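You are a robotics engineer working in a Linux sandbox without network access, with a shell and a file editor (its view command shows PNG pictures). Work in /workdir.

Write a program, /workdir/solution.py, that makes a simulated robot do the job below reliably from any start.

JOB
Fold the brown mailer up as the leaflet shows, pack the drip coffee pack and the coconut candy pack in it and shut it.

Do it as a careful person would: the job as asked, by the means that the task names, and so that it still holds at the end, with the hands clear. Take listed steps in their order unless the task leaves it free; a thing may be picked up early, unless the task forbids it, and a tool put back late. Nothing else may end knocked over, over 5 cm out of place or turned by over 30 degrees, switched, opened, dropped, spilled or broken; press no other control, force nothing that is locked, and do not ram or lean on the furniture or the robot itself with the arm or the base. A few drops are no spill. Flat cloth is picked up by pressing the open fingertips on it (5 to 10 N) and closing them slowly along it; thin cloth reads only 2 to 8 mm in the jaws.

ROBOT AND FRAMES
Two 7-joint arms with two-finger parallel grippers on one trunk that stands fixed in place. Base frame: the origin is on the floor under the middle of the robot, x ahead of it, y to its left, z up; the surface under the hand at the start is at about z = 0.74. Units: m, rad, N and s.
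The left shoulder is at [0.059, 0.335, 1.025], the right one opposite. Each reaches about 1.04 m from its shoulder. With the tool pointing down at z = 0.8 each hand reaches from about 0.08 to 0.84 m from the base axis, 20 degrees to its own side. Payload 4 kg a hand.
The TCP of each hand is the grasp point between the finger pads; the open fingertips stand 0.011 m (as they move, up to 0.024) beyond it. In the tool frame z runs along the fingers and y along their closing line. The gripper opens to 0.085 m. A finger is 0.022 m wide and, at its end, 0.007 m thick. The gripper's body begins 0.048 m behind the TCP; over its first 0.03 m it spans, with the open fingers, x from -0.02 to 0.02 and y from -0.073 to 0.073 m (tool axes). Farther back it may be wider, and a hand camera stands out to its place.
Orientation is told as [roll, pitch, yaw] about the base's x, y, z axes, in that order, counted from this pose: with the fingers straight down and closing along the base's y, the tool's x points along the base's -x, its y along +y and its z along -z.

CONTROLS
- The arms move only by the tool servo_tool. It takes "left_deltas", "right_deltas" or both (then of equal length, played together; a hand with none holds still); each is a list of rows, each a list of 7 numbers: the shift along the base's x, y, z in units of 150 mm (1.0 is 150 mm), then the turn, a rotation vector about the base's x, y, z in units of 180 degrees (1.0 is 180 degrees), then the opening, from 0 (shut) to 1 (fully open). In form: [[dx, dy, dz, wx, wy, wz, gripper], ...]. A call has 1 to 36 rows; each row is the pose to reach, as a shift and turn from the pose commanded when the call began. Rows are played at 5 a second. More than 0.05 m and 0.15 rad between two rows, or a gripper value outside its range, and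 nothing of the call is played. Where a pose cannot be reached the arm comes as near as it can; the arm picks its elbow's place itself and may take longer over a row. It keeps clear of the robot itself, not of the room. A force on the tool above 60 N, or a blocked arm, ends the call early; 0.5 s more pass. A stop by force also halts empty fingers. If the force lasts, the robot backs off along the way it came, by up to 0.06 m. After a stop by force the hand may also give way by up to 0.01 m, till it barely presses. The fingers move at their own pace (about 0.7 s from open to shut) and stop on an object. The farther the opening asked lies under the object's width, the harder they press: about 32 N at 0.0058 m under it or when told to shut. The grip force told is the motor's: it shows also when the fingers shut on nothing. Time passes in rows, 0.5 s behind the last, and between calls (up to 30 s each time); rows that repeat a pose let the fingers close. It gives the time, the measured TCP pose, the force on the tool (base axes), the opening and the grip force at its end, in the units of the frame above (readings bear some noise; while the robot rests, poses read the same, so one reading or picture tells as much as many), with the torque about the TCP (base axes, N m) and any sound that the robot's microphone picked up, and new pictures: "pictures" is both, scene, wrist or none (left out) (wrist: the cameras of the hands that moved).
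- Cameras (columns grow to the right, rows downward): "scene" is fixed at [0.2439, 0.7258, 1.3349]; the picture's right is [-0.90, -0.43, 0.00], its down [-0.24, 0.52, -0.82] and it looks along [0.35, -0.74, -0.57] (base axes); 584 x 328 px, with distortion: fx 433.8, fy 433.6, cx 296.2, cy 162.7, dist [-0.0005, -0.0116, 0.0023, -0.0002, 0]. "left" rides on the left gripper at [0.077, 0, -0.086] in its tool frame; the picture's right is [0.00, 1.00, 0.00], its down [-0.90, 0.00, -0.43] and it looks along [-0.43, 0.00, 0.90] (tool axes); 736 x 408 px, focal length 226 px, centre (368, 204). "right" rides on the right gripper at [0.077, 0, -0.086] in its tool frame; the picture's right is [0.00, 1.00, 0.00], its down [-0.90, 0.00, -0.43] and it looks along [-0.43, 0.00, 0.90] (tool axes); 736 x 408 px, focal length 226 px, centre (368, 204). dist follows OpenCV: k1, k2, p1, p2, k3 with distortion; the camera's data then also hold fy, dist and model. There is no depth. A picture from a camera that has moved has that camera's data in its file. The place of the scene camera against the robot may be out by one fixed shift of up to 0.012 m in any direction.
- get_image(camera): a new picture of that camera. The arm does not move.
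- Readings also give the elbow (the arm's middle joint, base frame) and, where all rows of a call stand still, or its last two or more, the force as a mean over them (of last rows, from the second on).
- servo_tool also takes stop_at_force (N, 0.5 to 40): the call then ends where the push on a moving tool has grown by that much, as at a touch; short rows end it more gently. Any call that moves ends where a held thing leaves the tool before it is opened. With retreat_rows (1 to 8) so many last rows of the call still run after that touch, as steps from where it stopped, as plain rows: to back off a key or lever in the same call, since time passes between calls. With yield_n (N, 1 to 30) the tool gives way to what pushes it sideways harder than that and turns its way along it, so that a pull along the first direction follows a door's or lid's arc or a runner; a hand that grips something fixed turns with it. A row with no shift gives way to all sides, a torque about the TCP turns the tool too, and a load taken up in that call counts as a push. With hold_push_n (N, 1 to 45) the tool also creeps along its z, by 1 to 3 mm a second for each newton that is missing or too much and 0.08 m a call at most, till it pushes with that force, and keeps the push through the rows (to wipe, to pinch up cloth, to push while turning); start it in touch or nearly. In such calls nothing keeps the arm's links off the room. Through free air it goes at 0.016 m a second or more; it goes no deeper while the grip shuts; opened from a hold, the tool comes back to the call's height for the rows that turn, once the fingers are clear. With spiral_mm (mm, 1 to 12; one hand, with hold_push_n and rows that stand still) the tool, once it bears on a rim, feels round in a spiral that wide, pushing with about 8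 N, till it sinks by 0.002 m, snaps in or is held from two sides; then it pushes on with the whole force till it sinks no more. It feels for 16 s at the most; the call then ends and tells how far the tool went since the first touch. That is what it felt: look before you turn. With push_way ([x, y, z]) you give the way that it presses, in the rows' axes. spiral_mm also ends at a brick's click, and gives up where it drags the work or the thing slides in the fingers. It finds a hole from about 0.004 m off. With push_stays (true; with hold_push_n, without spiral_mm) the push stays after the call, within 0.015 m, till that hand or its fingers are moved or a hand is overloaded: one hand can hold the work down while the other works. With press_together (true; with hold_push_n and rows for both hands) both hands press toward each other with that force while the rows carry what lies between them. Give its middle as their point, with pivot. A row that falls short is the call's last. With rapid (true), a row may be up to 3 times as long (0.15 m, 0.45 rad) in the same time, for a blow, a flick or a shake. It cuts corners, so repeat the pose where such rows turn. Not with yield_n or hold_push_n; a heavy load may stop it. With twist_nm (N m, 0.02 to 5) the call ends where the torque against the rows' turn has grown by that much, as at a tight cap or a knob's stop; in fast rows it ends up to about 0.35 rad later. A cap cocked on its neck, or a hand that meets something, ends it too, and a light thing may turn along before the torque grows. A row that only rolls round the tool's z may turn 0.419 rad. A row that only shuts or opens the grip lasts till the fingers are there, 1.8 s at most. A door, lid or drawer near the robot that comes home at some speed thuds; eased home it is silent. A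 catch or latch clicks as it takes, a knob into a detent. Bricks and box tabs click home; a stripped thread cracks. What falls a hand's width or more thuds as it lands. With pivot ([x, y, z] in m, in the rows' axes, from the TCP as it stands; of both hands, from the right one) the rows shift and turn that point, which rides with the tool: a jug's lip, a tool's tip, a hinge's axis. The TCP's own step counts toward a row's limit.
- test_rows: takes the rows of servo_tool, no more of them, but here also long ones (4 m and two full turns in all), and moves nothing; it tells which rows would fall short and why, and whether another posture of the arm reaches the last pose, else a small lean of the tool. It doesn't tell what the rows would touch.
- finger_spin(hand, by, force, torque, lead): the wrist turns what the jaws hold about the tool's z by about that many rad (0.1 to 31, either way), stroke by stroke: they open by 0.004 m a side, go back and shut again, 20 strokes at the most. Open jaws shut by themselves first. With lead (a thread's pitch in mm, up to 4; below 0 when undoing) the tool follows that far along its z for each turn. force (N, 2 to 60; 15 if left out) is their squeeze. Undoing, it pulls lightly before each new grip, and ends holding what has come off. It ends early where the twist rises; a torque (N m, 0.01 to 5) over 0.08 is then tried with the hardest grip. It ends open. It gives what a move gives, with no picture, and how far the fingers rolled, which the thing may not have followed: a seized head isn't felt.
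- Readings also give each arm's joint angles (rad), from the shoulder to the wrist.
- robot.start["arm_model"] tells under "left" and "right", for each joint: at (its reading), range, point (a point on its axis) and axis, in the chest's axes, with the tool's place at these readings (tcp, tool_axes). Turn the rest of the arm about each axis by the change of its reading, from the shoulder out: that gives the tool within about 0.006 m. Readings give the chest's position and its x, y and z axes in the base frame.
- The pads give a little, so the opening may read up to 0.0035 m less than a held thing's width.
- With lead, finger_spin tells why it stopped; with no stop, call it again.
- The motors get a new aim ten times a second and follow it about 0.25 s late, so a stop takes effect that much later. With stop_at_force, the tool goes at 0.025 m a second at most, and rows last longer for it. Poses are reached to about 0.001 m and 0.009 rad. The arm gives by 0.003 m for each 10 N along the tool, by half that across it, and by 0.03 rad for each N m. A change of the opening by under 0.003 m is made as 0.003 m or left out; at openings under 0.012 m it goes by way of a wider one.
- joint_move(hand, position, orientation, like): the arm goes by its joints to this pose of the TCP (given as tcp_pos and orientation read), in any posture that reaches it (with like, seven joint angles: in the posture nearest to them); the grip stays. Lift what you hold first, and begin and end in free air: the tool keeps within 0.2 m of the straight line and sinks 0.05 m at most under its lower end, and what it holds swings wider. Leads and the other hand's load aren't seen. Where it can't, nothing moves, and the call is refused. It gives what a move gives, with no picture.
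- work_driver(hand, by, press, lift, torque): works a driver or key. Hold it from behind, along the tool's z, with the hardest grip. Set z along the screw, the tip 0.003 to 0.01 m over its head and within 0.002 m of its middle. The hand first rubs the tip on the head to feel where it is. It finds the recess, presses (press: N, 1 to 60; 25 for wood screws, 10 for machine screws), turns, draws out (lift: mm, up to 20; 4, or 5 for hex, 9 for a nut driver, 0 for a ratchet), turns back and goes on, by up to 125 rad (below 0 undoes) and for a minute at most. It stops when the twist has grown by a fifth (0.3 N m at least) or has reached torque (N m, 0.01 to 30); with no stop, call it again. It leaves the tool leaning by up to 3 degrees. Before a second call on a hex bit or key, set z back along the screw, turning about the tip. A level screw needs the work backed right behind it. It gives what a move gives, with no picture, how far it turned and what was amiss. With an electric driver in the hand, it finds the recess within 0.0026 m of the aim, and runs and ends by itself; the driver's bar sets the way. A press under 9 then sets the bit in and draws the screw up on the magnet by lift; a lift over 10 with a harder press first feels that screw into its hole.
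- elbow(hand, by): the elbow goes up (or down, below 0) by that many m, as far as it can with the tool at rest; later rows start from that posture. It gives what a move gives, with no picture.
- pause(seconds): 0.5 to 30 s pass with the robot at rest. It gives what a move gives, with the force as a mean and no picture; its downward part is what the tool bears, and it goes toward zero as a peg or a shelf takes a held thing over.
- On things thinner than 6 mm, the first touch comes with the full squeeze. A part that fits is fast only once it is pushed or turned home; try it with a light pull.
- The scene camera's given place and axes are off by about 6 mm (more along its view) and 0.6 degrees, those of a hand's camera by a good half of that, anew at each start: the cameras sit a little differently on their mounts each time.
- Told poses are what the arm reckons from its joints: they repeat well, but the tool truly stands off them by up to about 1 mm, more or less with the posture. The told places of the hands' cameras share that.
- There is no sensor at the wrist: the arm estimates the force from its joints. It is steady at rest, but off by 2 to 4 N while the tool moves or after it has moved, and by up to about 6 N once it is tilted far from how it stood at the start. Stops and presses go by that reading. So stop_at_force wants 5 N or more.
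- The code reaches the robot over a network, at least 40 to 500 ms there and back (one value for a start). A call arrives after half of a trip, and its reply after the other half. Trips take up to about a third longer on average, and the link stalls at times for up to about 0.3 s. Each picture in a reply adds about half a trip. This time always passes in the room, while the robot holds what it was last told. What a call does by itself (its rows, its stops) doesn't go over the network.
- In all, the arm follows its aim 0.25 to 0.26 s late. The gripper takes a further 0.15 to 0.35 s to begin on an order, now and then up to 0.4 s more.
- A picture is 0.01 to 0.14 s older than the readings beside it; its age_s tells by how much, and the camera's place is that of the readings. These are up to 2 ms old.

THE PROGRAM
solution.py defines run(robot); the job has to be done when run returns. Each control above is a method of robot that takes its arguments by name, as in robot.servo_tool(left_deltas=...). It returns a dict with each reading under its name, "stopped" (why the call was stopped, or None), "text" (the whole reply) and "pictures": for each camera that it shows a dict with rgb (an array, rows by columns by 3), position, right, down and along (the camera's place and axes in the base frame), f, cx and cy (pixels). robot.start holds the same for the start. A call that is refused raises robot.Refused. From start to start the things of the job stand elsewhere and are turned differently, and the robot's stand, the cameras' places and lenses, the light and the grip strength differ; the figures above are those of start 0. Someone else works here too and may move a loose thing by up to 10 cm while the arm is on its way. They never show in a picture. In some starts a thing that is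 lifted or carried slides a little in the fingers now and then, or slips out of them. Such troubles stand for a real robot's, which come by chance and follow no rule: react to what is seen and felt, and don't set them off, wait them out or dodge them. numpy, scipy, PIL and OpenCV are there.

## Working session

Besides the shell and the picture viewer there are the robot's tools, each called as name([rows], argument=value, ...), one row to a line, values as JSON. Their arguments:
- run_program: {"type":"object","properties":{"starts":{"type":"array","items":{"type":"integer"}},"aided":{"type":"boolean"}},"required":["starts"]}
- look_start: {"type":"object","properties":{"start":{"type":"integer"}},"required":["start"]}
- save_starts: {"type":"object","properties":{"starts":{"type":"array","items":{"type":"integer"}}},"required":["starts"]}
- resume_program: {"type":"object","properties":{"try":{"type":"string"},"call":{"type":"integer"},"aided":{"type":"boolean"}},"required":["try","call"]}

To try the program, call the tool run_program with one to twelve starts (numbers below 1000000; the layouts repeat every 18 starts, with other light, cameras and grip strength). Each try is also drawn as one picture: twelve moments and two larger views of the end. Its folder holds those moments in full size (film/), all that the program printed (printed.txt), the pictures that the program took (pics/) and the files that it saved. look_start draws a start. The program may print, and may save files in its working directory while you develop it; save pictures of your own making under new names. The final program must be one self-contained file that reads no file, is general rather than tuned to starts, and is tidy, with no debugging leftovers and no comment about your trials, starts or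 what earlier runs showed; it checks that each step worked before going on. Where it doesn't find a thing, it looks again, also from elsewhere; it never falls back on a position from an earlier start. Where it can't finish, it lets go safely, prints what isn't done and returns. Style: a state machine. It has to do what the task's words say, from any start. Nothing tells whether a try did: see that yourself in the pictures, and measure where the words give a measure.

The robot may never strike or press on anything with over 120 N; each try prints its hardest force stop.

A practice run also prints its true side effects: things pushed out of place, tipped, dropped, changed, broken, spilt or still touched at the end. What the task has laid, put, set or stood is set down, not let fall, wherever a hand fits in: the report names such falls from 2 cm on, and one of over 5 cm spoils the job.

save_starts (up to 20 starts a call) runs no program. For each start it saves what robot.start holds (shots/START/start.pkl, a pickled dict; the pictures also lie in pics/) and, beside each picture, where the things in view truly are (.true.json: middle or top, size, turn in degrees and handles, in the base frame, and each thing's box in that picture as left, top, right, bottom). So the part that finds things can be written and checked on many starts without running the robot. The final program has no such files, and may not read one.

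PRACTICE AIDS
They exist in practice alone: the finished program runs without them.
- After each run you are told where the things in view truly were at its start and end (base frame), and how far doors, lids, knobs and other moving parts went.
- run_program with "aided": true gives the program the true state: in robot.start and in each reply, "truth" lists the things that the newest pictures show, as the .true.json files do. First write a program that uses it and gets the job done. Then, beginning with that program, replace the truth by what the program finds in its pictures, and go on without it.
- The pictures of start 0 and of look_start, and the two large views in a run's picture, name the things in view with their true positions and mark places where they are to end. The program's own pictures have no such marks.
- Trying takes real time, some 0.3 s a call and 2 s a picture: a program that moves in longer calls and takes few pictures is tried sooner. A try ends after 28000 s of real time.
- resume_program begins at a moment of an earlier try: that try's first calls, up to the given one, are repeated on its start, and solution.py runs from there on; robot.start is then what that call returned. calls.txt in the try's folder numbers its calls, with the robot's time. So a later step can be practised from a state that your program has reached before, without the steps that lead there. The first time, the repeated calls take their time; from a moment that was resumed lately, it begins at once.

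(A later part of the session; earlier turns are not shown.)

```bash
cd /workdir && cat src/c_fold.py src/c_shut.py
```

```text
FORK = 0.05           # opening at which the two fingers push a panel side by side


def fork_axes(push, lean):
    """Fingers side by side across push, the camera behind them, the wrist leaning back."""
    x = -push * cos(lean) - UP * sin(lean)
    z = push * sin(lean) - UP * cos(lean)
    return np.column_stack([x, np.cross(z, x), z])


def fork_pose(first, second, push, lean, opening=FORK):
    """Pose that puts the leading edges of the two fingertips at these points."""
    level = fork_axes(push, lean)
    y = unit(first - second) * np.sign((first - second) @ level[:, 1])
    z = unit(level[:, 2] - y * (y @ level[:, 2]))
    axes = np.column_stack([np.cross(y, z), y, z])
    return Pose((first + second) / 2 - axes @ vec(-PAD_WIDTH / 2, 0, tip_reach(opening) - NOSE), axes, opening)


def press_down(arms, hand, force):
    """Set the fingers down on the card and keep them pressing there."""
    if not arms.feel(hand, -UP, 0.022):
        raise Trouble("the holding hand found nothing to press on")
    # A pressing arm slides away from its shoulder unless it is drawn in a little.
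    inward = unit(hand.homeward(hand.pose.nose))
    goal = hand.pose.moved(inward * 5e-5 * force)
    arms.play({hand: [goal] * 4}, hold_push_n=force, push_way=[0, 0, -1], push_stays=True)


def lift_edge(arms, hand, edge, push, length, squeeze):
    """Get the fork under the free edge of a panel that lies flat.

    One fingertip raises the edge a little by friction, the other takes it over on its flat side,
    and both then lean back so that the edge rests on them. Returns the place of the hinge.
    """
    across = np.cross(UP, push) * (FORK + PAD_THICK) / 2
    clear = 0.004

    def pose(first, second, lean=0.0):
        return fork_pose(edge + across + first[0] * push + first[1] * UP,
                         edge - across + second[0] * push + second[1] * UP, push, lean)

    ready = pose((-0.006, 0.005), (-0.006 - clear, 0.005))
    arms.go(hand, ready.moved(0.04 * UP), ready, step=0.02)
    if not arms.feel(hand, -UP, 0.012):
        raise Trouble("no table beside the edge")
    ready = ready.moved(UP * (hand.pose.nose[2] + 0.0003 - ready.nose[2]))
    arms.go(hand, ready, loaded=True)
    if not arms.feel(hand, push, 0.014, force=6):
        raise Trouble("the edge is not where it was seen")
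    edge = edge + (hand.pose.nose - ready.nose) @ push * push - 0.006 * push
    edge = edge + UP * (ready.nose[2] - pose((0, 0), (-clear, 0)).nose[2])

    def inward(height):
        return length - np.sqrt(length ** 2 - height ** 2) + squeeze

    rise = 0.008
    rows = [pose((inward(0), 0), (-clear, 0))] * 2
    rows += [pose((inward(h), h), (-clear, 0.0005)) for h in rise * vec(0.3, 0.65, 1, 1)]
    rows += [pose((inward(rise), rise), (s, 0.0005)) for s in (0, inward(rise), inward(rise))]
    rows += [pose((-0.002, rise), (inward(rise), 0.0005))]
    rows += [pose((-0.002, rise), (inward(rise + h), h)) for h in rise * vec(0.5, 1)]
    for height, lean in zip(np.linspace(2 * rise, 0.036, 8), np.linspace(0, 45, 8)):
        tip = (inward(height) + rise * sin(lean), height - rise * cos(lean))
        rows.append(pose(tip, tip, lean))
    arms.play({hand: rows}, loaded=True)
    return edge + length * push + CARD / 2 * UP


def behind_panel(hinge, push, angle, radius, axes, opening=FORK, fingers=(-1, 1)):
    """Pose in which the fingertips touch the outside of a panel raised to angle, radius from its hinge."""
    along = -push * cos(angle) + UP * sin(angle)
    inward = push * sin(angle) + UP * cos(angle)
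    return touching(hinge + along * radius - inward * CARD / 2, inward, axes, opening, fingers)


def pin_pose(box, u, above):
    """The pose over the blank in which the hand at its front end pins it."""
    return touching(box.at(u, 0, CARD + above), -UP, fork_axes(box.u, 40), FORK)


def lift_blank(arms, sight, holder, pusher):
    """Pin the front wall and swing all the rest up by the tuck's edge. That breaks the stiff front crease.

    The blank comes down again on the fork, so that the lid can be raised next.
    """
    box, push = sight.mailer.frame, -sight.mailer.frame.u
    arms.go(holder, pin_pose(box, -0.08, 0.008))
    press_down(arms, holder, 25)
    sight.confirm(pusher)
    hinge = lift_edge(arms, pusher, box.at(0.3, 0), push, 0.3615, 0.002)
    swing = [behind_panel(hinge, push, angle, np.interp(angle, (8, 45), (0.348, 0.334)), fork_axes(push, 48))
             for angle in (8, *range(15, 86, 10))]
    arms.go(pusher, *swing, loaded=True)
    arms.go(pusher, *swing[-2:1:-1], step=0.04)
    arms.go(holder, holder.pose.moved(0.025 * UP), pin_pose(box, -0.07, 0.035), step=0.008)
    arms.go(pusher, *swing[1::-1], step=0.025)


def crease(arms, hand, arc, first, last):
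    """Bend a wall far past upright and hold it there: card springs back by nearly half."""
    arms.go(hand, *map(arc, range(first, 140, 10)), step=0.012, loaded=True)
    arms.go(hand, *map(arc, (last - 18, last - 8, last)), step=0.003, loaded=True)
    arms.stay(30)
    arms.go(hand, *map(arc, range(155, 60, -15)), step=0.012)


def raise_back_wall(arms, sight):
    box, push = sight.mailer.frame, -sight.mailer.frame.u
    pusher = arms.on(box.u[1])
    holder = arms.other(pusher)
    hinge, fork = box.at(0.0615, 0, CARD / 2), fork_axes(push, 48)
    beyond = Pose(box.at(0.32, 0, 0.1), fork_axes(push, 0), FORK)
    flat = sight.mailer.state["back wall"] + sight.mailer.state["lid"] < 15
    if not flat:
        beyond = behind_panel(hinge, push, 12, 0.28, fork)
    arms.go_both({holder: [Pose(box.at(-0.18, 0, 0.2), fork_axes(-push, 0), FORK), pin_pose(box, -0.08, 0.06)],
                  pusher: [beyond.moved(0.1 * UP), beyond]})
    sight.confirm(holder)
    if flat:
        lift_blank(arms, sight, holder, pusher)
    arms.go(holder, pin_pose(box, -0.048, 0.03), pin_pose(box, -0.048, 0.008), step=0.01)
    press_down(arms, holder, 25)
    swing = [behind_panel(hinge, push, angle, np.interp(angle, (12, 60), (0.225, 0.212)), fork) for angle in (12, 20, *range(30, 121, 15))]
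    arms.go(pusher, *swing, step=0.03, loaded=True)
    arms.go(pusher, *swing[-2:1:-1], behind_panel(hinge, push, 8, 0.21, fork), step=0.04)
    arc = lambda angle: behind_panel(hinge, push, angle, 0.047, fork_axes(push, min(48, 180 - angle)))
    arms.go(pusher, arc(35), step=0.02, loaded=True)
    crease(arms, pusher, arc, 45, 162)
    back = pusher.pose.moved(-0.07 * push)
    arms.go(pusher, back, back.moved(-0.04 * push + 0.1 * UP))
    arms.go(holder, holder.pose.moved(0.04 * UP), holder.pose.moved(0.07 * UP + 0.08 * push))


def raise_front_wall(arms, sight):
    box = sight.mailer.frame
    holder = arms.on(box.u[1])
    pusher = arms.other(holder)
    push = box.u
    near = box.v if box.v[0] < 0 else -box.v
    hinge = box.at(-0.0615, 0, CARD / 2) - 0.02 * near
    fork = fork_axes(push, 45)
    axes = facing(-push, 35 * near - 8 * push)
    hold = touching(box.at(0.018, 0, CARD + 0.008) + 0.03 * near, -UP, axes, 0)
    over = Pose(box.at(0.005, 0, 0.31), facing(-push), 0)
    arms.go(holder, Pose(over.nose + 0.16 * push, over.axes, 0), over, hold.moved(-0.12 * axes[:, 2]))
    arms.creep(holder, hold)
    press_down(arms, holder, 25)
    sight.confirm(pusher)
    ready = behind_panel(hinge, push, 14, 0.085, fork)
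    arms.go(pusher, ready.moved(0.06 * UP - 0.02 * push), ready)
    crease(arms, pusher, lambda angle: behind_panel(hinge, push, angle, 0.05, fork), 22, 160)
    back = pusher.pose.moved(-0.05 * push)
    arms.go(pusher, back, back.moved(-0.04 * push + 0.1 * UP))
    arms.go(holder, hold.moved(-0.12 * axes[:, 2]), over, Pose(over.nose + 0.3 * push, over.axes, 0))


def carry_by_front_wall(arms, sight, goal):
    """Take the standing front wall between the fingers and slide the mailer to goal."""
    box = sight.mailer.frame
    hand = arms.on(box.at(-0.0625, 0)[1] - 0.08)
    side = min(SIDES, key=lambda side: max(hand.wrung(facing(side * frame.v)) for frame in (box, goal)))
    grip = lambda frame, w, opening: Pose(frame.at(-0.0625, 0, w), facing(side * frame.v), opening)
    arms.go(hand, grip(box, 0.17, 0.034).moved(-0.05 * box.u), grip(box, 0.1, 0.034))
    sight.confirm(hand)
    arms.creep(hand, grip(box, 0.025, 0.034))
    arms.go(hand, *[grip(box, 0.025, 0)] * 4, loaded=True)
    sight.confirm(arms.other(hand))
    swing = wrap(goal.heading - box.heading)
    steps = [Frame(*(box.origin + t * (goal.origin - box.origin))[:2], box.heading + t * swing) for t in np.linspace(0, 1, 9)[1:]]
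    arms.go(hand, *[grip(frame, 0.025, 0) for frame in steps], step=0.015, spin=4, loaded=True)
    sight.mailer.move_to(goal)
    arms.go(hand, *[grip(goal, 0.025, 0.03)] * 4, grip(goal, 0.14, 0.03))


def hold_floor(arms, sight, side):
    """The hand of that side of the mailer pins its floor, leaning out of the other's way."""
    box = sight.mailer.frame
    out = side * box.v
    hand = arms.on(out[1])
    axes = facing(out, 22 * out)
    hold = touching(box.at(-0.012, 0.03 * side, CARD + 0.008), -UP, axes, 0)
    arms.go(hand, hold.moved(-0.11 * axes[:, 2] - 0.01 * box.u))
    sight.confirm(hand)
    arms.creep(hand, hold.moved(-0.02 * axes[:, 2]), hold)
    press_down(arms, hand, 22)
    sight.confirm(arms.other(hand))
    return hand


def aside(box, side, axes, opening=0):
    """A pose high beside the mailer in which the hand can turn freely."""
    return Pose(box.at(-0.05, 0.24 * side, 0.19), axes, opening)


def let_go(arms, hand, box, side):
    pose = hand.pose
    arms.go(hand, pose.moved(-0.03 * pose.axes[:, 2]), pose.moved(-0.12 * pose.axes[:, 2] - 0.01 * box.u), aside(box, side, pose.axes))


def fold_ears(arms, box, side):
    out = side * box.v
    hand = arms.on(out[1])
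    for end in (1, -1):
        hinge, inward = box.at(0.0625 * end, 0.095 * side), -end * box.u
        axes = facing(-box.u, 50 * out - (15 if end > 0 else 0) * box.u)

        def at(angle, radius):
            pose = touching(hinge + radius * (out * cos(angle) + inward * sin(angle)),
                            inward * cos(angle) - out * sin(angle), axes, 0)
            return pose.moved(UP * (box.origin[2] + 0.016 - pose.nose[2]) - (inward * cos(angle) - out * sin(angle)) * CARD / 2)

        sweep = [at(a, np.interp(a, (-40, 0, 50, 90), (0.055, 0.048, 0.048, 0.04))) for a in range(-42, 154, 15)]
        outside = sweep[0].moved(0.07 * out + 0.01 * UP)
        if end > 0:
            arms.go(hand, aside(box, side, axes), Pose(box.at(0, 0.24 * side, 0.06), axes, 0))
        arms.go(hand, outside, sweep[0])
        arms.go(hand, *sweep, step=0.012, loaded=True)
        arms.stay(5)
        arms.go(hand, *sweep[-2:-7:-1], sweep[-7].moved(0.07 * out + 0.01 * UP), step=0.015)
    arms.go(hand, aside(box, side, hand.pose.axes))


def square_walls(arms, sight, side):
    """Press on the top edges of two ears. Folding them drew the walls outward, which would keep the tabs out."""
    box = sight.mailer.frame
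    out = side * box.v
    hand = arms.on(out[1])
    over = touching(box.at(0, 0.096 * side, 0.074), -UP, fork_axes(-out, 0), FORK)
    arms.go(hand, aside(box, side, over.axes, FORK), over.moved(0.03 * UP))
    sight.confirm(hand)
    arms.creep(hand, over)
    arms.feel(hand, -UP, 0.024, force=14)
    sight.mailer.state.update({"front wall": 89, "back wall": 89})
    arms.go(hand, over.moved(0.03 * UP), aside(box, side, over.axes, FORK), step=0.02)


def raise_side(arms, hand, box, side):
    """Lift a flat side flap and bend it up once, so that it stays off the table."""
    out = side * box.v
    arms.go(hand, aside(box, side, fork_axes(-out, 0), FORK))
    lift_edge(arms, hand, box.at(0, 0.233 * side), -out, 0.135, 0.003)
    swing = [behind_panel(box.at(0, 0.098 * side, CARD / 2), -out, angle, 0.118, fork_axes(-out, 45)) for angle in range(18, 89, 10)]
    arms.go(hand, *swing, step=0.02, loaded=True)
    arms.go(hand, *swing[-2:0:-1], step=0.03)
    arms.go(hand, hand.pose.moved(0.07 * out))


def roll_side(arms, hand, box, side, curled):
    """One finger stands the flap up and rolls it over the ears while the other backs the outer wall; then both pinch."""
    out = side * box.v
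    foot = box.at(0, 0.098 * side, CARD / 2)
    top = foot + 0.063 * UP

    def roll(hinge, angle, radius, lean, opening):
        return behind_panel(hinge, -out, angle, radius, facing(-box.u, lean * out), opening, (-side,))

    def curl(angle):
        opening = 0.05
        for _ in range(4):
            pose = roll(top - 0.007 * out, angle, 0.047, np.interp(angle, (200, 255), (22, 0)), opening)
            outer = ((pose.nose + tip_corners(opening, (side,)) @ pose.axes.T - foot) @ out).min()
            opening += CARD / 2 + np.interp(angle, (180, 210), (0.012, 0)) - outer
        return pose

    ready = Pose(box.at(-0.02, 0.31 * side, 0.1), facing(-box.u, 20 * out), 0.07)
    if curled:
        upright = touching(box.at(0, 0.0995 * side, 0.032), -out, facing(-box.u, 45 * out), 0.082, (side,))
        arms.go(hand, ready, upright.moved(0.07 * out))
        arms.go(hand, upright, step=0.008, loaded=True)
    else:
        rise = [roll(foot, angle, 0.118, 45, 0.07) for angle in range(30, 91, 15)]
        over = [roll(top, angle, 0.053, np.interp(angle, (90, 180), (45, 22)), 0.07) for angle in range(100, 181, 10)]
        arms.go(hand, ready, rise[0].moved(0.04 * out))
        arms.go(hand, *rise, step=0.015, loaded=True)
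        arms.go(hand, *over, step=0.008, loaded=True)
        arms.go(hand, *map(curl, range(186, 205, 6)), step=0.003, loaded=True)
    arms.go(hand, *map(curl, range(210, 241, 6)), step=0.003, loaded=True)
    # The fingers rise as they close, so that the tabs pass over the floor to their slots.
    for opening, height in ((0.028, 0.021), (0.022, 0.022), (0.016, 0.024), (0.012, 0.025), (0, 0.025)):
        pinch = Pose(box.at(0, (0.0995 - (opening or 0.01) / 2) * side, height), facing(-box.u), opening)
        arms.go(hand, *[pinch] * 5, loaded=True)
    free = pinch.opened(0.03)
    arms.go(hand, *[free] * 4, free.moved(0.07 * UP))


def fold_side(arms, mailer, side):
    """Make a side wall and press its two tabs home. True if they clicked or the wall's top is as low as it gets."""
    box, name = mailer.frame, SIDES[side]
    hand = arms.on(side * box.v[1])
    if mailer.state[f"{name} outer wall"] < 20:
        raise_side(arms, hand, box, side)
    arms.heard = ""
    roll_side(arms, hand, box, side, curled=mailer.state[f"{name} inner wall"] > 35)
    heights = []
    for u in (0, -0.03, 0.03):
        over = Pose(box.at(u, 0.0945 * side, 0.075), facing(-box.u), 0)
        arms.go(hand, *[over.moved(0.02 * UP)] * 3, over)
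        arms.feel(hand, -UP, 0.016, force=10)
        heights.append(hand.measured.nose[2] - TABLE)
        arms.go(hand, over.moved(0.02 * UP))
        if arms.heard.count("click") > 1:
            break
    arms.go(hand, over.moved(0.06 * UP), aside(box, side, over.axes))
    return arms.heard.count("click") > 1 or 0.064 < min(heights) < max(heights) < 0.068


class Lid:
    """The lid, raised by angle from lying open: 90 is upright and 180 is shut."""

    def __init__(self, box, angle):
        self.box, self.angle = box, angle
        self.hinge = box.at(0.062, 0, 0.0645)
        self.along = box.u * cos(angle) + UP * sin(angle)
        self.inward = -box.u * sin(angle) + UP * cos(angle)

    def at(self, along, v, inward=0.0):
        return self.hinge + along * self.along + v * self.box.v + inward * self.inward


def axes_from(camera, fingers):
    """Tool axes with the fingers pointing one way and the camera standing out another."""
    x = unit(camera - fingers * (camera @ fingers))
    return np.column_stack([x, np.cross(fingers, x), fingers])


def side_of(hand, box):
    """The side of the mailer that lies toward this hand."""
    return 1 if box.v[1] * hand.side > 0 else -1


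def hold_front(arms, sight, hand):
    """Take the front wall between the fingers, beyond its notch, and pin the mailer down by it."""
    box = sight.mailer.frame
    out = side_of(hand, box) * box.v
    axes = facing(out, 20 * out)
    grip = Pose(box.at(-0.0625, 0, 0.036) - 0.035 * out, axes, 0.028)
    arms.go(hand, grip.moved(-0.13 * axes[:, 2] - 0.04 * box.u + 0.06 * out), grip.moved(-0.06 * axes[:, 2]), step=0.025)
    sight.confirm(hand)
    arms.creep(hand, grip)
    arms.go(hand, *[grip.opened(0)] * 5, loaded=True)
    sight.confirm(arms.other(hand))
    inward = unit(hand.homeward(grip.nose))
    arms.play({hand: [grip.opened(0).moved(0.0007 * inward)] * 4}, hold_push_n=14, push_way=[0, 0, -1], push_stays=True)


def leave_front(arms, hand, box):
    pose = hand.pose.moved(0.004 * UP)
    arms.go(hand, pose, pose, *[pose.opened(0.028)] * 4, pose.opened(0.028).moved(-0.06 * pose.axes[:, 2]),
            Pose(box.at(-0.1, 0.24 * side_of(hand, box), 0.19), pose.axes, 0.028))


def fold_tuck(arms, hand, lid):
    box = lid.box
    side = side_of(hand, box)
    out = side * box.v

    def grip(angle, opening):
        radial = lid.along * cos(angle) + lid.inward * sin(angle)
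        return Pose(lid.at(0.1195, 0.066 * side) + 0.038 * radial, axes_from(radial, -out * cos(15) - radial * sin(15)), opening)

    arms.go(hand, grip(0, 0.04).moved(0.14 * out + 0.03 * UP), grip(0, 0.04).moved(0.04 * out), grip(0, 0.04))
    arms.go(hand, *[grip(0, 0)] * 4, *[grip(a, 0) for a in range(10, 61, 10)], loaded=True)
    arms.go(hand, *[grip(a, 0) for a in range(70, 121, 10)], loaded=True)
    arms.go(hand, *[grip(a, 0) for a in range(110, 69, -10)], *[grip(70, 0.025)] * 4, grip(70, 0.025).moved(0.05 * out), grip(70, 0.025).moved(0.12 * out))


def fold_wing(arms, hand, lid):
    box = lid.box
    side = side_of(hand, box)
    out = side * box.v
    axes = axes_from(lid.along, -out * cos(27) - lid.along * sin(27))
    front = 1 if axes[:, 1] @ lid.inward > 0 else -1

    def sweep(angle):
        normal = lid.inward * cos(angle) - out * sin(angle)
        point = lid.at(0.05, 0.087 * side) + 0.04 * (out * cos(angle) + lid.inward * sin(angle)) - normal * CARD / 2
        return touching(point, normal, axes, np.interp(angle, (100, 150), (0.055, 0.035)), (front,))

    first = sweep(0).moved(-0.015 * lid.inward)
    arms.go(hand, first.moved(0.12 * out + 0.1 * UP), first.moved(0.06 * out), first)
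    arms.go(hand, *map(sweep, range(0, 51, 10)), step=0.008, loaded=True)
    arms.go(hand, *map(sweep, range(60, 101, 10)), step=0.008, loaded=True)
    arms.go(hand, *map(sweep, range(110, 151, 10)), step=0.008, loaded=True)
    pinch = lambda opening: Pose(lid.at(0.05, 0.047 * side, max(opening / 2 - 0.005, 0.0015)), axes, opening)
    arms.go(hand, *[pinch(o) for o in (0.02, 0.02, 0.012, 0.012, 0, 0, 0, 0)], loaded=True)
    arms.stay(5)
    arms.go(hand, *[pinch(o) for o in (0.012, 0.02, 0.03, 0.04, 0.05, 0.06, 0.07, 0.07)], pinch(0.07).moved(0.08 * out), step=0.012)
    arms.go(hand, pinch(0.07).moved(0.18 * out + 0.1 * UP))


def hold_side(arms, sight, hand):
    """Pin the mailer down by the top of a side wall, leaning out of the lid's way."""
    box = sight.mailer.frame
    side = side_of(hand, box)
    out = side * box.v
    axes = facing(-out, 68 * out)
    hold = touching(box.at(-0.025, 0.0965 * side, 0.074), -UP, axes, 0.035)
    arms.go(hand, Pose(box.at(-0.04, 0.22 * side, 0.17), axes, 0.035), hold.moved(0.03 * UP + 0.02 * out))
    arms.creep(hand, hold)
    press_down(arms, hand, 25)
    sight.confirm(arms.other(hand))


def shut_lid(arms, hand, lid):
    """One finger drives the lid while the other keeps the tuck bent in until it is behind the front wall."""
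    box = lid.box
    side = side_of(hand, box)
    out = side * box.v
    holder = arms.other(hand)

    def tilted(angle):
        return facing(out, 8 * out + np.interp(angle, (80, 140, 160, 172), (14, -12, -12, 0)) * box.u)

    def straddle(angle, bend, radius):
        axes = tilted(angle)
        rear = 1 if axes[:, 1] @ box.u > 0 else -1
        top, tuck = Lid(box, angle), Lid(box, angle + bend)
        corner = top.at(0.1195, 0)
        opening = 0.05
        for _ in range(8):
            pose = touching(corner + radius * tuck.along - CARD / 2 * tuck.inward, tuck.inward, axes, opening, (-rear,))
            gap = ((corner - pose.nose - tip_corners(opening, (rear,)) @ axes.T) @ top.inward).min() - CARD / 2
            opening = min(opening - gap + np.interp(angle, (80, 110), (0.004, -0.002)), STROKE)
        return pose

    first = straddle(lid.angle, 60, 0.048)
    arms.go(hand, first.moved(0.16 * out + 0.04 * UP), first.moved(0.02 * UP), step=0.025)
    arms.go(hand, *[straddle(lid.angle, b, np.interp(b, (60, 90, 108), (0.048, 0.04, 0.04))) for b in range(60, 109, 8)], step=0.004, loaded=True)

    def drive(poses):
        sag = hand.pose.nose - hand.measured.nose
        arms.go(hand, *[pose.moved(sag) for pose in poses], step=0.003, loaded=True)

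    guide = lambda angle: straddle(angle, np.interp(angle, (90, 110, 135, 146, 160, 166), (108, 102, 102, 115, 115, 108)),
                                   np.interp(angle, (150, 160, 166), (0.04, 0.032, 0.022)))
    for angles in ((85, 90, 100, 110), (120, 127, 134), (138, 142, 146), (149, 152), (155, 158), (160, 163, 166)):
        if angles[-1] > lid.angle:
            drive(guide(angle) for angle in angles if angle > lid.angle)
    last = guide(166)
    rear = 1 if last.axes[:, 1] @ box.u > 0 else -1
    radius = ((last.nose + tip_corners(last.opening, (rear,))[:2] @ last.axes.T - lid.hinge) @ Lid(box, 166).along).mean()

    def push(angle):
        top = Lid(box, angle)
        return touching(top.at(radius, 0), top.inward, tilted(angle), last.opening + np.interp(angle, (166, 176), (0, 0.012)), (rear,))

    for angles in ((168, 170, 172), (174, 176, 178)):
        drive(map(push, angles))
    arms.go(holder, holder.pose.moved(0.012 * UP), holder.pose.moved(0.03 * UP - 0.04 * out), aside(box, -side, holder.pose.axes))
    arms.feel(hand, -UP, 0.012, force=8)
    arms.stay(30)
    arms.go(hand, hand.pose.moved(0.05 * UP), step=0.005)
    arms.go(hand, aside(box, side, hand.pose.axes))
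```

```bash
cd /workdir && cat src/d_job.py src/dev.py t1.py dry.py off.py ed.py mkres.py t3.py build.sh
```

```text
class Job:
    """The state machine. A state names the next one once the pictures show its step done; else it tries the step."""

    STEPS = {"survey": "finding the things", "clear_table": "making room", "place_blank": "laying the blank straight",
             "back_wall": "the back wall", "front_wall": "the front wall", "ears": "the ears", "sides": "the side walls",
             "pack": "packing", "flaps": "the lid's flaps", "shut": "shutting the lid"}
    TURNS = 8         # how often a state may be entered

    def __init__(self, robot):
        self.arms = Arms(robot)
        self.sight = Sight(self.arms)
        self.mailer, self.shape = self.sight.mailer, self.sight.mailer.state
        self.step = "survey"
        self.packed = []

    def run(self):
        state, turns = self.step, Counter()
        while state != "done":
            if state in self.STEPS:
                self.step = state
            turns[self.step, state] += 1
            if turns[self.step, state] > self.TURNS:
                return self.give_up()
            try:
                state = getattr(self, state)()
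            except Trouble as trouble:
                print(f"{self.STEPS[self.step]}: {trouble}")
                state = "recover"
        print("The mailer is folded, packed and shut.")

    def recover(self):
        """Draw clear, see how the mailer now lies and how far it is folded, and take the step up again."""
        self.arms.back_off()
        if self.step != "survey":
            self.sight.find_mailer({hinge: self.shape[hinge] for hinge in self.mailer.loose})
        return self.step

    def give_up(self):
        steps = list(self.STEPS)
        print("Not done: " + ", ".join(self.STEPS[step] for step in steps[steps.index(self.step):]))
        try:
            self.arms.back_off()
        except Trouble as trouble:
            print(f"The hands may not be clear: {trouble}")

    @property
    def wall_place(self):
        """Where the blank lies while its front and back are raised: the lid to the left, an arm at each end."""
        table = self.sight.table
        return Frame(np.clip(0.55, table.edge + 0.13, table.far - 0.27), 0, 90)

    @property
    def box_place(self):
        """Where the rest is done: the lid toward the robot, an arm at each side."""
        return Frame(max(0.5, self.sight.table.edge + 0.095), 0, 180)

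    @property
    def lid(self):
        return Lid(self.mailer.frame, self.shape["back wall"] + self.shape["lid"])

    def lies_at(self, place):
        box = self.mailer.frame
        return np.linalg.norm(box.origin - place.origin) < 0.025 and abs(wrap(box.heading - place.heading)) < 7

    def survey(self):
        self.sight.survey()
        return "clear_table"

    def clear_table(self):
        """Move a pack that lies where the blank or the hands will pass."""
        sight, x = self.sight, GRID[..., 0]
        path = [self.mailer.frame]
        for _ in range(3):
            path += drag_path(self.mailer, sight.table, path[-1], self.wall_place)
        busy = footprint(self.mailer, path) | around(self.box_place.origin, 0.25)
        busy |= (x > self.box_place.origin[0] - 0.07) & (x < self.wall_place.origin[0] + 0.07)
        for pack, other in zip(sight.packs, sight.packs[::-1]):
            place = place_for(pack, self.arms.on(pack.state["y"]), sight.table, busy | around(other.frame.origin, 0.08))
            if place is not None:
                shift_pack(self.arms, sight, pack, place)
                sight.find_pack(pack)
                return "clear_table"
        return "place_blank"

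    def place_blank(self):
        if self.lies_at(self.wall_place):
            return "back_wall"
        drag_blank(self.arms, self.sight, self.wall_place)
        self.sight.find_mailer()
        return "place_blank"

    def back_wall(self):
        if self.shape["back wall"] > 78:
            return "front_wall"
        if self.lid.angle < 15 and not self.lies_at(self.wall_place):
            return "place_blank"
        raise_back_wall(self.arms, self.sight)
        self.sight.find_mailer({"back wall": 88, "lid": -11, "tuck": 0, "front wall": 26, "left back ear": -28, "right back ear": -28})
        return "back_wall"

    def front_wall(self):
        if self.shape["front wall"] > 78:
            return "ears"
        raise_front_wall(self.arms, self.sight)
        self.sight.find_mailer({"front wall": 88, "left front ear": -22, "right front ear": -22})
        return "front_wall"

    def place_box(self):
        """Bring the mailer, by its front wall, to where both arms reach it well."""
        carry_by_front_wall(self.arms, self.sight, self.box_place)
        self.sight.find_mailer()
        return self.step

    def ears(self):
        ears = {side: [f"{name} front ear", f"{name} back ear"] for side, name in SIDES.items()}
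        side = next((side for side in SIDES if min(self.shape[ear] for ear in ears[side]) < 55), None)
        if side is None:
            return "sides"
        if not self.lies_at(self.box_place):
            return "place_box"
        holder = hold_floor(self.arms, self.sight, -side)
        fold_ears(self.arms, self.mailer.frame, side)
        let_go(self.arms, holder, self.mailer.frame, -side)
        self.sight.find_mailer(dict.fromkeys(ears[side], 87))
        return "ears"

    def sides(self):
        side = next((side for side, name in SIDES.items() if f"{name} outer wall" in self.mailer.loose), None)
        if side is None:
            return "pack"
        if not self.lies_at(self.box_place):
            return "place_box"
        if "front wall" in self.mailer.loose:
            square_walls(self.arms, self.sight, -side)
        holder = hold_floor(self.arms, self.sight, -side)
        home = fold_side(self.arms, self.mailer, side)
        let_go(self.arms, holder, self.mailer.frame, -side)
        name = SIDES[side]
        self.sight.find_mailer({f"{name} outer wall": 90, f"{name} wall top": 81, f"{name} inner wall": 99})
        if home and self.shape[f"{name} outer wall"] > 80:
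            self.mailer.lock(side)
        return "sides"

    def pack(self):
        pack = next((pack for pack in self.sight.packs if pack not in self.packed), None)
        if pack is None:
            return "flaps"
        if not self.lies_at(self.box_place):
            return "place_box"
        pack_in(self.arms, self.sight, pack, CARD + sum(below.height for below in self.packed))
        self.packed.append(pack)
        self.sight.find_mailer()
        return "pack"

    def open_flaps(self):
        """The lid's flaps that still stand out, each with the hand that folds it."""
        flaps = {"tuck": self.arms.left} if self.shape["tuck"] < 40 else {}
        for hand in self.arms.hands:
            wing = f"{SIDES[side_of(hand, self.mailer.frame)]} wing"
            if self.shape[wing] < 80:
                flaps[wing] = hand
        return flaps

    def flaps(self):
        flaps = self.open_flaps()
        if not flaps:
            return "shut"
        if not self.lies_at(self.box_place):
            return "place_box"
        hand = next(iter(flaps.values()))
        expected = {flap: 61 if flap == "tuck" else 100 for flap in flaps if flaps[flap] is hand}
        hold_front(self.arms, self.sight, self.arms.other(hand))
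        for flap in expected:
            (fold_tuck if flap == "tuck" else fold_wing)(self.arms, hand, self.lid)
        leave_front(self.arms, self.arms.other(hand), self.mailer.frame)
        self.sight.find_mailer(expected)
        return "flaps"

    def shut(self):
        if self.lid.angle > 172 and self.shape["tuck"] > 75:
            return "done"
        if self.open_flaps():
            return "flaps"
        if not self.lies_at(self.box_place):
            return "place_box"
        hold_side(self.arms, self.sight, self.arms.left)
        shut_lid(self.arms, self.arms.right, self.lid)
        self.sight.find_mailer({"lid": 91, "tuck": 88, "left wing": 95, "right wing": 95})
        return "shut"


def run(robot):
    Job(robot).run()


import pickle, os
np.set_printoptions(precision=4, suppress=True)
def print(*a):
    with open('log.txt', 'a') as f: f.write(' '.join(map(str, a)) + '\n')
SH = lambda k: {'front wall':'F','back wall':'B','lid':'lid','tuck':'T'}.get(k) or k[0].upper() + ''.join(w[0] for w in k.split()[1:] if w != 'wall')
class Proxy:
    def __init__(s, robot):
        s.robot, s.start, s.Refused, s.truth, s.n, s.time, s.pics, s.lastpos = robot, robot.start, robot.Refused, {}, 0, 0, [], {}
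        s.note(robot.start)
    def note(s, r):
        s.time = r.get('time', s.time)
        for x in (r.get('truth') or []) if r.get('pictures') else []:
            o = s.truth.get(x['name'])
            if o and x['name'].endswith('pack') and np.hypot(*np.subtract(x['centre'], o['centre'])[:2]) > 0.004: print(f"  #{s.n} true {x['name'][:4]} {o['centre']} -> {x['centre']} yaw {o['yaw']:.0f}->{x['yaw']:.0f} tilt {x['tilt']}")
        if r.get('pictures'): s.truth.update({x['name']: x for x in r.get('truth') or []}); s.fresh = {x['name'] for x in r.get('truth') or []}
        if r.get('heard'): print(f"  #{s.n} heard {r['heard']}")
        st = r.get('stopped')
        if st and 'as was asked' not in st and ('left the tool' not in st or any(h.carries for h in JOB.sight.hands)): print(f"  #{s.n} STOP {st[:100]}")
    def __getattr__(s, name):
        def call(**k):
            s.n += 1
            if TRACE and name == 'servo_tool': k['pictures'] = 'scene'
            r = getattr(s.robot, name)(**k); s.note(r)
            if TRACE and name == 'servo_tool': s.trace(r, k)
            return r
        return call
    def trace(s, r, k):
        import inspect
        f = [f for f in inspect.stack() if f.function not in ('trace', 'call', 'act', 'play', 'go', 'go_both', 'feel', '<listcomp>')][0]
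        t = s.state(); out = f"#{s.n} {f.function[:10]}:{f.lineno}"; box = Frame(t['x'], t['y'], t['heading']) if t else JOB.mailer.frame
        M = np.array([box.u, box.v, UP])
        for h in ('left', 'right'):
            if h + '_deltas' in k:
                H = Hand(h, r); out += f" {h[0]}{np.round(M @ (H.measured.nose - box.origin) * 1000, 1).tolist()} o{H.measured.opening*1000:.1f} F{np.round(M @ H.force).astype(int).tolist()}"
        for key, v in t.items():
            if key in JOB.mailer.panels and abs(v - LAST.get(key, 0)) >= 1: LAST[key] = v; out += f" {SH(key)}={v:.0f}"
        if t and np.hypot(t['x'] - LAST.get('x', 0), t['y'] - LAST.get('y', 0)) > 0.0015: LAST.update(x=t['x'], y=t['y']); out += f" @{t['x']},{t['y']},{t['heading']:.0f}"
        if t and t['tilt'] > 1: out += f" TILT{t['tilt']}"
        print(out)
    def state(s):
        m = s.truth.get('brown mailer')
        if not m: return {}
        t = dict(x=m['centre'][0], y=m['centre'][1], heading=m['yaw'] + 90, tilt=m['tilt'])
        for k in JOB.mailer.panels:
            n = 'brown mailer ' + k.replace('wing', 'lid wing').replace('tuck', 'tuck flap')
            if n in s.truth: t[k] = s.truth[n]['now']
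        return t
DATA = []; LAST = {}; JOB = None; SAVE = True; TRACE = False
def packline(p):
    T = JOB.arms.robot.truth.get(p.name)
    return f"{p.name[:4]} ({p.state['x']:.3f},{p.state['y']:.3f},{p.state['heading']:.0f})" + (f" err {np.round((p.frame.origin[:2]-T['centre'][:2])*1000)} {wrap(2*(p.state['heading']-T['yaw']))/2:.0f}" if T else '')
def report(tag):
    R, e = JOB.arms.robot, JOB.mailer.state; t = R.state(); out = f"[{JOB.step} {tag}] #{R.n} t={R.time:.0f} ({e['x']:.3f},{e['y']:.3f},{e['heading']:.0f})"
    if t: out += f" err {(e['x']-t['x'])*1000:.1f},{(e['y']-t['y'])*1000:.1f},{wrap(e['heading']-t['heading']):.1f}" + (f" TILT {t['tilt']}" if t['tilt'] > 1 else '')
    for k in JOB.mailer.panels:
        v = t.get(k, e[k])
        if k != 'floor' and (abs(v - LAST.get(k, 0)) >= 2 or abs(v - e[k]) >= 4 and k in ('front wall', 'back wall', 'lid', 'tuck')):
            LAST[k] = v; out += f" {SH(k)}={v:.0f}" + (f"/{e[k]:.0f}" if t else '')
    print(out, np.round(agreement(JOB.mailer, JOB.sight.recent)).astype(int))
def spy(cls, name, after):
    old = getattr(cls, name)
    def new(self, *a, **k):
        before = dict(self.mailer.state); self.recent = []; self.kept = []; result = 'raised'
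        try:
            result = old(self, *a, **k); return result
        finally:
            if name == 'spot_pack': self.recent = a[1]
            if SAVE: DATA.append(dict(kind=name, n=JOB.arms.robot.n, before=before, after=dict(self.mailer.state), truth=JOB.arms.robot.state(), args=a[0] if a and isinstance(a[0], dict) else getattr(a[0], 'name', None) if a else None,
                packs={p.name: (dict(p.state), JOB.arms.robot.truth.get(p.name)) for p in self.packs}, mounts={h.name: m.copy() for h, m in self.mounts.items()},
                pics=[v.tag for v in (a[1] if name == 'spot_pack' else self.all[self.mark:])]))
            after(self, result, *a)
    def outer(self, *a, **k):
        if name != 'spot_pack': self.mark = len(self.all)
        return new(self, *a, **k)
    setattr(cls, name, outer)
_take = Sight.take; Sight.all = []; Sight.mark = 0
def take(self, *hands):
    views = []
    for h in hands:
        v, = _take(self, h); v.tag = (JOB.arms.robot.n, h.name); views.append(v)
    self.all += views; self.recent = views
    return views
Sight.take = take
def after_survey(s, r): s.recent = s.all[-2:]; report('survey'); print(f"  edge {s.table.edge:.3f} far {s.table.far:.3f} mounts", [np.round(m / MOUNT, 1) for m in s.mounts.values()])
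spy(Sight, 'survey', after_survey)
spy(Sight, 'find_mailer', lambda s, r, *a: report('look' + '!' * (r == 'raised') + '+' * ((len(s.all) - s.mark) // 2 - 1)))
def after_confirm(s, r, *a):
    m = s.mailer; here = overlap(m, s.recent)
    g = min(here - overlap(m, s.recent, **{k: m.state[k] + w * d}) for k, d in (('x', .02), ('y', .02), ('heading', 10)) for w in (1, -1))
    if r == 'raised' or g < 1000: report(f'confirm {g:.0f}' + '!' * (r == 'raised'))
spy(Sight, 'confirm', after_confirm)
spy(Sight, 'spot_pack', lambda s, r, p, v, a: print('  ', packline(p), np.round(agreement(p, v)).astype(int), '' if r else 'NO'))
_cg = check_grip
def check_grip(hand, pack):
    print(f"   grip {hand.measured.opening*1000:.1f} {hand.squeeze}"); _cg(hand, pack)
_pd = put_down
def put_down(*a):
    h = _pd(*a); print(f"   rest {h*1000:.1f}"); return h
def dev_job(robot):
    global JOB
    JOB = Job(Proxy(robot)); return JOB
def dump():
    if SAVE: pickle.dump(DATA, open('data.pkl', 'wb'))
def resumed(robot, saved):
    job = dev_job(robot); sight = job.sight
    job.arms.robot.n = saved['n']
    job.mailer.state.update(saved['mailer'])
    for side, name in SIDES.items():
        if job.shape[name + ' outer wall'] > 80: job.mailer.lock(side)
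    for p in sight.packs: p.state.update(saved['packs'][p.name])
    for h in sight.hands: sight.mounts[h][:] = saved['mounts'][h.name]
    sight.table = Table.__new__(Table); T = sight.table
    T.edge, T.far = saved['edge'], saved['far']; T.top = GRID[..., 0] > T.edge
    T.clear = (T.top & (GRID[..., 0] < T.far) & (np.abs(GRID[..., 1]) < 0.58)).astype(np.uint8)
    return job
def run(robot):
    job = dev_job(robot)
    try: job.run()
    except Exception:
        import traceback; print(traceback.format_exc())
    finally: dump()
"""Kinematic stand-in for the robot: reach, joint limits, hand-hand distance. usage: dry.py start [x y heading]"""
import sys, pickle, json, runpy, numpy as np
from scipy.spatial.transform import Rotation as Rot
from scipy.spatial import cKDTree
from kin import Arm
TD = np.diag([-1., 1, -1])
def boxpts(x0, x1, y0, y1, z0, z1, d=0.012):
    g = [np.linspace(a, b, max(2, int((b - a) / d) + 1)) for a, b in ((x0, x1), (y0, y1), (z0, z1))]
    return np.array(np.meshgrid(*g)).reshape(3, -1).T
def cyl(r, z0, z1):
    a = np.linspace(0, 2 * np.pi, 16, endpoint=False)
    return np.array([[r * np.cos(t), r * np.sin(t), z] for t in a for z in np.arange(z0, z1, .015)])
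BODY = np.vstack([cyl(.0375, -.18, -.097), cyl(.047, -.31, -.18), boxpts(-.055, -.032, -.025, .025, -.125, -.082), boxpts(.062, .098, -.018, .018, -.116, -.08), boxpts(.035, .078, -.045, .045, -.18, -.125)])
def fingers(o):
    tip = np.sqrt(.0575 ** 2 - (o / 2 - .0056) ** 2) - .033; out = []
    for z in np.linspace(-.075, tip, 12):
        y = np.interp(z, [-.075, -.068, tip - .05, tip - .006, tip - .005, tip], [.06, .062 + o * .13, o / 2 * .8 + .03, o / 2 + .013, o / 2 + .007, o / 2 + .007])
        x = np.interp(z, [-.075, tip - .06, tip - .03, tip], [.02, .02, .014, .011])
        out += [[sx * x, sy * yy, z] for sx in (-1, 1) for sy in (-1, 1) for yy in (y, max(o / 2, y - .02))]
    return np.array(out)
class Robot:
    class Refused(Exception): pass
    def __init__(s, n, verbose=True):
        s.start = pickle.load(open(f'/workdir/shots/{n}/start.pkl', 'rb')); s.verbose = verbose
        s.arm = {h: Arm(s.start['arm_model'][h], np.array(s.start['chest position'])) for h in ('left', 'right')}
        s.q = {h: np.array(s.start[f'{h}_joint angles']) for h in s.arm}; s.o = {h: .085 for h in s.arm}
        s.cmd = {h: s.arm[h].fk(s.q[h])[:2] for h in s.arm}; s.t = 0; s.reset()
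        s.start = {**s.start, **s.reading()}
    def reset(s): s.stat = dict(err=0, margin=9, which='', gap=9, low=9, stand=9, j6=9)
    def report(s, tag):
        t = s.stat
        if s.verbose: print(f"{tag:14s} t={s.t:5.0f} err={t['err']*1000:.0f} margin={t['margin']:.2f}{t['which']} j6={t['j6']:.2f} gap={t['gap']*1000:.0f} low={t['low']*1000:.0f} stand={t['stand']*1000:.0f}")
        s.reset(); return t
    def reading(s):
        r = dict(time=round(s.t, 1), stopped=None, heard='click', text='', pictures={})
        for h in s.arm:
            p, R = s.cmd[h]
            r.update({f'{h}_tcp_pos': p, f'{h}_orientation': Rot.from_matrix(R @ TD).as_euler('xyz'), f'{h}_opening': s.o[h], f'{h}_wrist_force': np.zeros(3), f'{h}_joint angles': s.q[h], f'{h}_grasp_force': 20})
        return r
    def check(s):
        pts = {}; t = s.stat; caps = {}
        for h in s.arm:
            p, R, P, A = s.arm[h].fk(s.q[h]); body = BODY @ R.T + p
            pts[h] = np.vstack([body, fingers(s.o[h]) @ R.T + p])
            caps[h] = np.vstack([np.linspace(P[1], P[3], 8), np.linspace(P[3], P[5], 10)])
            t['low'] = min(t['low'], body[:, 2].min() - .74)
            c = np.vstack([caps[h][6:], p - R[:, 2] * .25]); d = np.hypot(np.maximum(c[:, 0] - .17, 0), np.maximum(c[:, 2] - .9, 0)) - .05
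            t['stand'] = min(t['stand'], d.min())
            m = np.minimum(s.q[h] - s.arm[h].lim[:, 0], s.arm[h].lim[:, 1] - s.q[h])
            if m.min() < t['margin']: t['margin'] = m.min(); t['which'] = f'({h[0]}{m.argmin()+1})'
            t['j6'] = min(t['j6'], abs(s.q[h][5]))
        L, Rr = cKDTree(pts['left']), cKDTree(pts['right'])
        g = min(L.query(pts['right'])[0].min(), L.query(caps['right'])[0].min() - .05, Rr.query(caps['left'])[0].min() - .05, cKDTree(caps['left']).query(caps['right'])[0].min() - .1)
        t['gap'] = min(t['gap'], g)
    def servo_tool(s, left_deltas=None, right_deltas=None, stop_at_force=None, **kw):
        D = {h: np.array(d) for h, d in (('left', left_deltas), ('right', right_deltas)) if d is not None}
        base = dict(s.cmd); n = len(next(iter(D.values()))); assert n <= 36
        for h, d in D.items():
            full = np.vstack([np.zeros(7), d])
            assert np.linalg.norm(np.diff(full[:, :3], axis=0), axis=1).max() * .15 <= .05, 'long row'
            r = Rot.from_rotvec(full[:, 3:6] * np.pi); assert (r[1:] * r[:-1].inv()).magnitude().max() <= .15, 'wide turn'
        stop_at_force = stop_at_force and np.linalg.norm(next(iter(D.values()))[0, :3]) * .15 < .0016
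        for i in range((n + 1) // 2 if stop_at_force else n):
            for h, d in D.items():
                s.cmd[h] = (base[h][0] + d[i, :3] * .15, Rot.from_rotvec(d[i, 3:6] * np.pi).as_matrix() @ base[h][1]); s.o[h] = d[i, 6] * .085 + .003 * (min(abs(d[i, 6] * .085 - .047), abs(d[i, 6] * .085 - .045)) < 1e-6)
                s.q[h], e = s.arm[h].ik(s.q[h], *s.cmd[h]); s.stat['err'] = max(s.stat['err'], e)
            s.check(); s.t += .2
        s.t += .8; r = s.reading()
        if stop_at_force: r['stopped'] = 'as was asked'
        return r
    def pause(s, seconds): s.t += seconds; return s.reading()
    def get_image(s, camera): return s.reading()

EDGE = [.326,.374,.416,.374,.374,.464,.32,.326,.374,.374,.368,.422,.416,.314,.374,.374,.374,.326]
def dry(n, stop='done', show=True):
    import glob
    from truth import truth
    G = {}; exec(''.join(open(f).read() for f in sorted(glob.glob('/workdir/src/[a-d]_*.py'))), G)
    robot = Robot(n, show); T = truth(n)
    class Table(G['Table']):
        def __init__(s, views):
            s.edge = EDGE[n]; s.far = s.edge + .49; g = G['GRID']; s.top = g[..., 0] > s.edge
            s.clear = (s.top & ((g[..., 0] < s.far) | (abs(g[..., 1]) > .35)) & (abs(g[..., 1]) < .58)).astype(np.uint8)
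    def search(thing, *a):
        if not thing.state['x']:
            t = T[thing.name]; thing.state.update(x=t['centre'][0], y=t['centre'][1], heading=t['yaw'] + 90 * ('mailer' in thing.name))
    G.update(Table=Table, search=search, fit=lambda *a: {}, scan=lambda *a: None, unmoved=lambda *a: True, borne_out=lambda *a: True, agreement=lambda *a: (100, 0), print=lambda *a: None)
    G['Sight'].take = lambda s, *h: []
    job, state = G['Job'](robot), 'survey'; out = []
    while state != stop:
        if state in job.STEPS: job.step = state
        new = getattr(job, state)(); t = robot.report(state); out.append((state, t)); state = new
    return job, out
if __name__ == '__main__':
    if sys.argv[1] != 'all': dry(int(sys.argv[1]), *sys.argv[2:])
    else:
        for n in range(18):
            job, out = dry(n, sys.argv[2], False)
            print(n, ' | '.join(f"{s[:5]} e{t['err']*1000:.0f} m{t['margin']:.2f}{t['which']} g{min(t['gap']*1000,999):.0f}" for s, t in out if t['margin'] < 9), [(round(float(p.state['x']), 2), round(float(p.state['y']), 2)) for p in job.sight.packs])
import pickle,json,glob,os,time,numpy as np,cv2
from vt import *
def load(run):
    D=pickle.load(open(f'runs/{run}/data.pkl','rb'))
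    calls=[int(l.split()[0]) for l in open(f'runs/{run}/calls.txt') if 'get_image' in l]
    files=sorted(f for f in glob.glob(f'runs/{run}/pics/*.png') if not os.path.basename(f).startswith('000') and 'scene' not in f)
    files.sort(key=lambda f:int(os.path.basename(f).split('_')[0]))
    m=dict(zip(calls[-len(files):],files))
    for d in D: d['files']=[m.get(n) for n,h in d['pics']]
    return D
def views_of(d,last=None):
    out=[]
    for f,(n,h) in list(zip(d['files'],d['pics']))[-(last or 99):]:
        assert h in f,(f,h)
        p=json.load(open(f[:-4]+'.json')); p['rgb']=cv2.imread(f)[...,::-1]; p['position']=np.array(p['position'])
        out.append(View(p,d['mounts'][h].copy()))
    return out
def true_mailer(d,prev=None):
    m=Mailer(); m.state.update(prev or {}); m.state.update({k:v for k,v in d['truth'].items() if k in m.state}); return m
SH = lambda k: {'front wall':'F','back wall':'B','lid':'lid','tuck':'T'}.get(k) or k[0].upper() + ''.join(w[0] for w in k.split()[1:] if w != 'wall')
def edit(path, *pairs):
    s=open(path).read()
    for a,b in pairs:
        assert s.count(a)==1,(path,a,s.count(a))
        s=s.replace(a,b)
    open(path,'w').write(s)
def between(path,a,b):
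    s=open(path).read(); i=s.index(a); return s[i:s.index(b,i)] if b else s[i:]
# python3 mkres.py run call [true]  -> SAVED literal
import pickle,sys,re,numpy as np
run,n=sys.argv[1],int(sys.argv[2])
D=[d for d in pickle.load(open(f'runs/{run}/data.pkl','rb')) if d['n']<=n]; d=D[-1]
txt=open(f'runs/{run}/printed.txt').read()
m=re.search(r'edge ([\d.]+) far ([\d.]+)',txt) or re.search(r"'edge': ([\d.]+), 'far': ([\d.]+)",open(f'runs/{run}/solution.py').read())
st={k:round(float(v),4) for k,v in d['after'].items()}
if len(sys.argv)>3: st.update({k:v for k,v in d['truth'].items() if k in st and k not in('x','y','heading')})
print('SAVED =',dict(n=n,mailer=st,packs={k:{a:round(float(b),4) for a,b in v[0].items()} for k,v in d['packs'].items()},mounts={k:np.round(v,5).tolist() for k,v in d['mounts'].items()},edge=float(m[1]),far=float(m[2])))
def square_walls(arms, box, side):
    out = side * box.v
    hand = arms.on(out[1])
    over = touching(box.at(0, 0.096 * side, 0.076), -UP, fork_axes(-out, 0), FORK)
    arms.go(hand, aside(box, side, over.axes, FORK), over.moved(0.03 * UP), over)
    for i in range(7):
        arms.go(hand, over.moved(-(0.008 + 0.002 * i) * UP), step=0.002, loaded=True)
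    arms.go(hand, over.moved(0.03 * UP), step=0.01)

def run(robot):
    global TRACE
    job = resumed(robot, SAVED); arms = job.arms; box = job.mailer.frame
    try:
        TRACE = True
        square_walls(arms, box, 1)
        arms.go(arms.right, aside(box, 1, arms.right.pose.axes, FORK))
        holder = hold_floor(arms, job.sight, -1)
        fold_side(arms, box, 1)
    except Trouble as t: print('TROUBLE', t)
    finally: dump()
#!/bin/bash
cd /workdir
if [ "$1" = final ]; then cat src/[a-d]_*.py > solution.py; else cat src/[a-d]_*.py src/dev.py "$@" > solution.py; fi
python3 -c "import ast;ast.parse(open('solution.py').read())"
```

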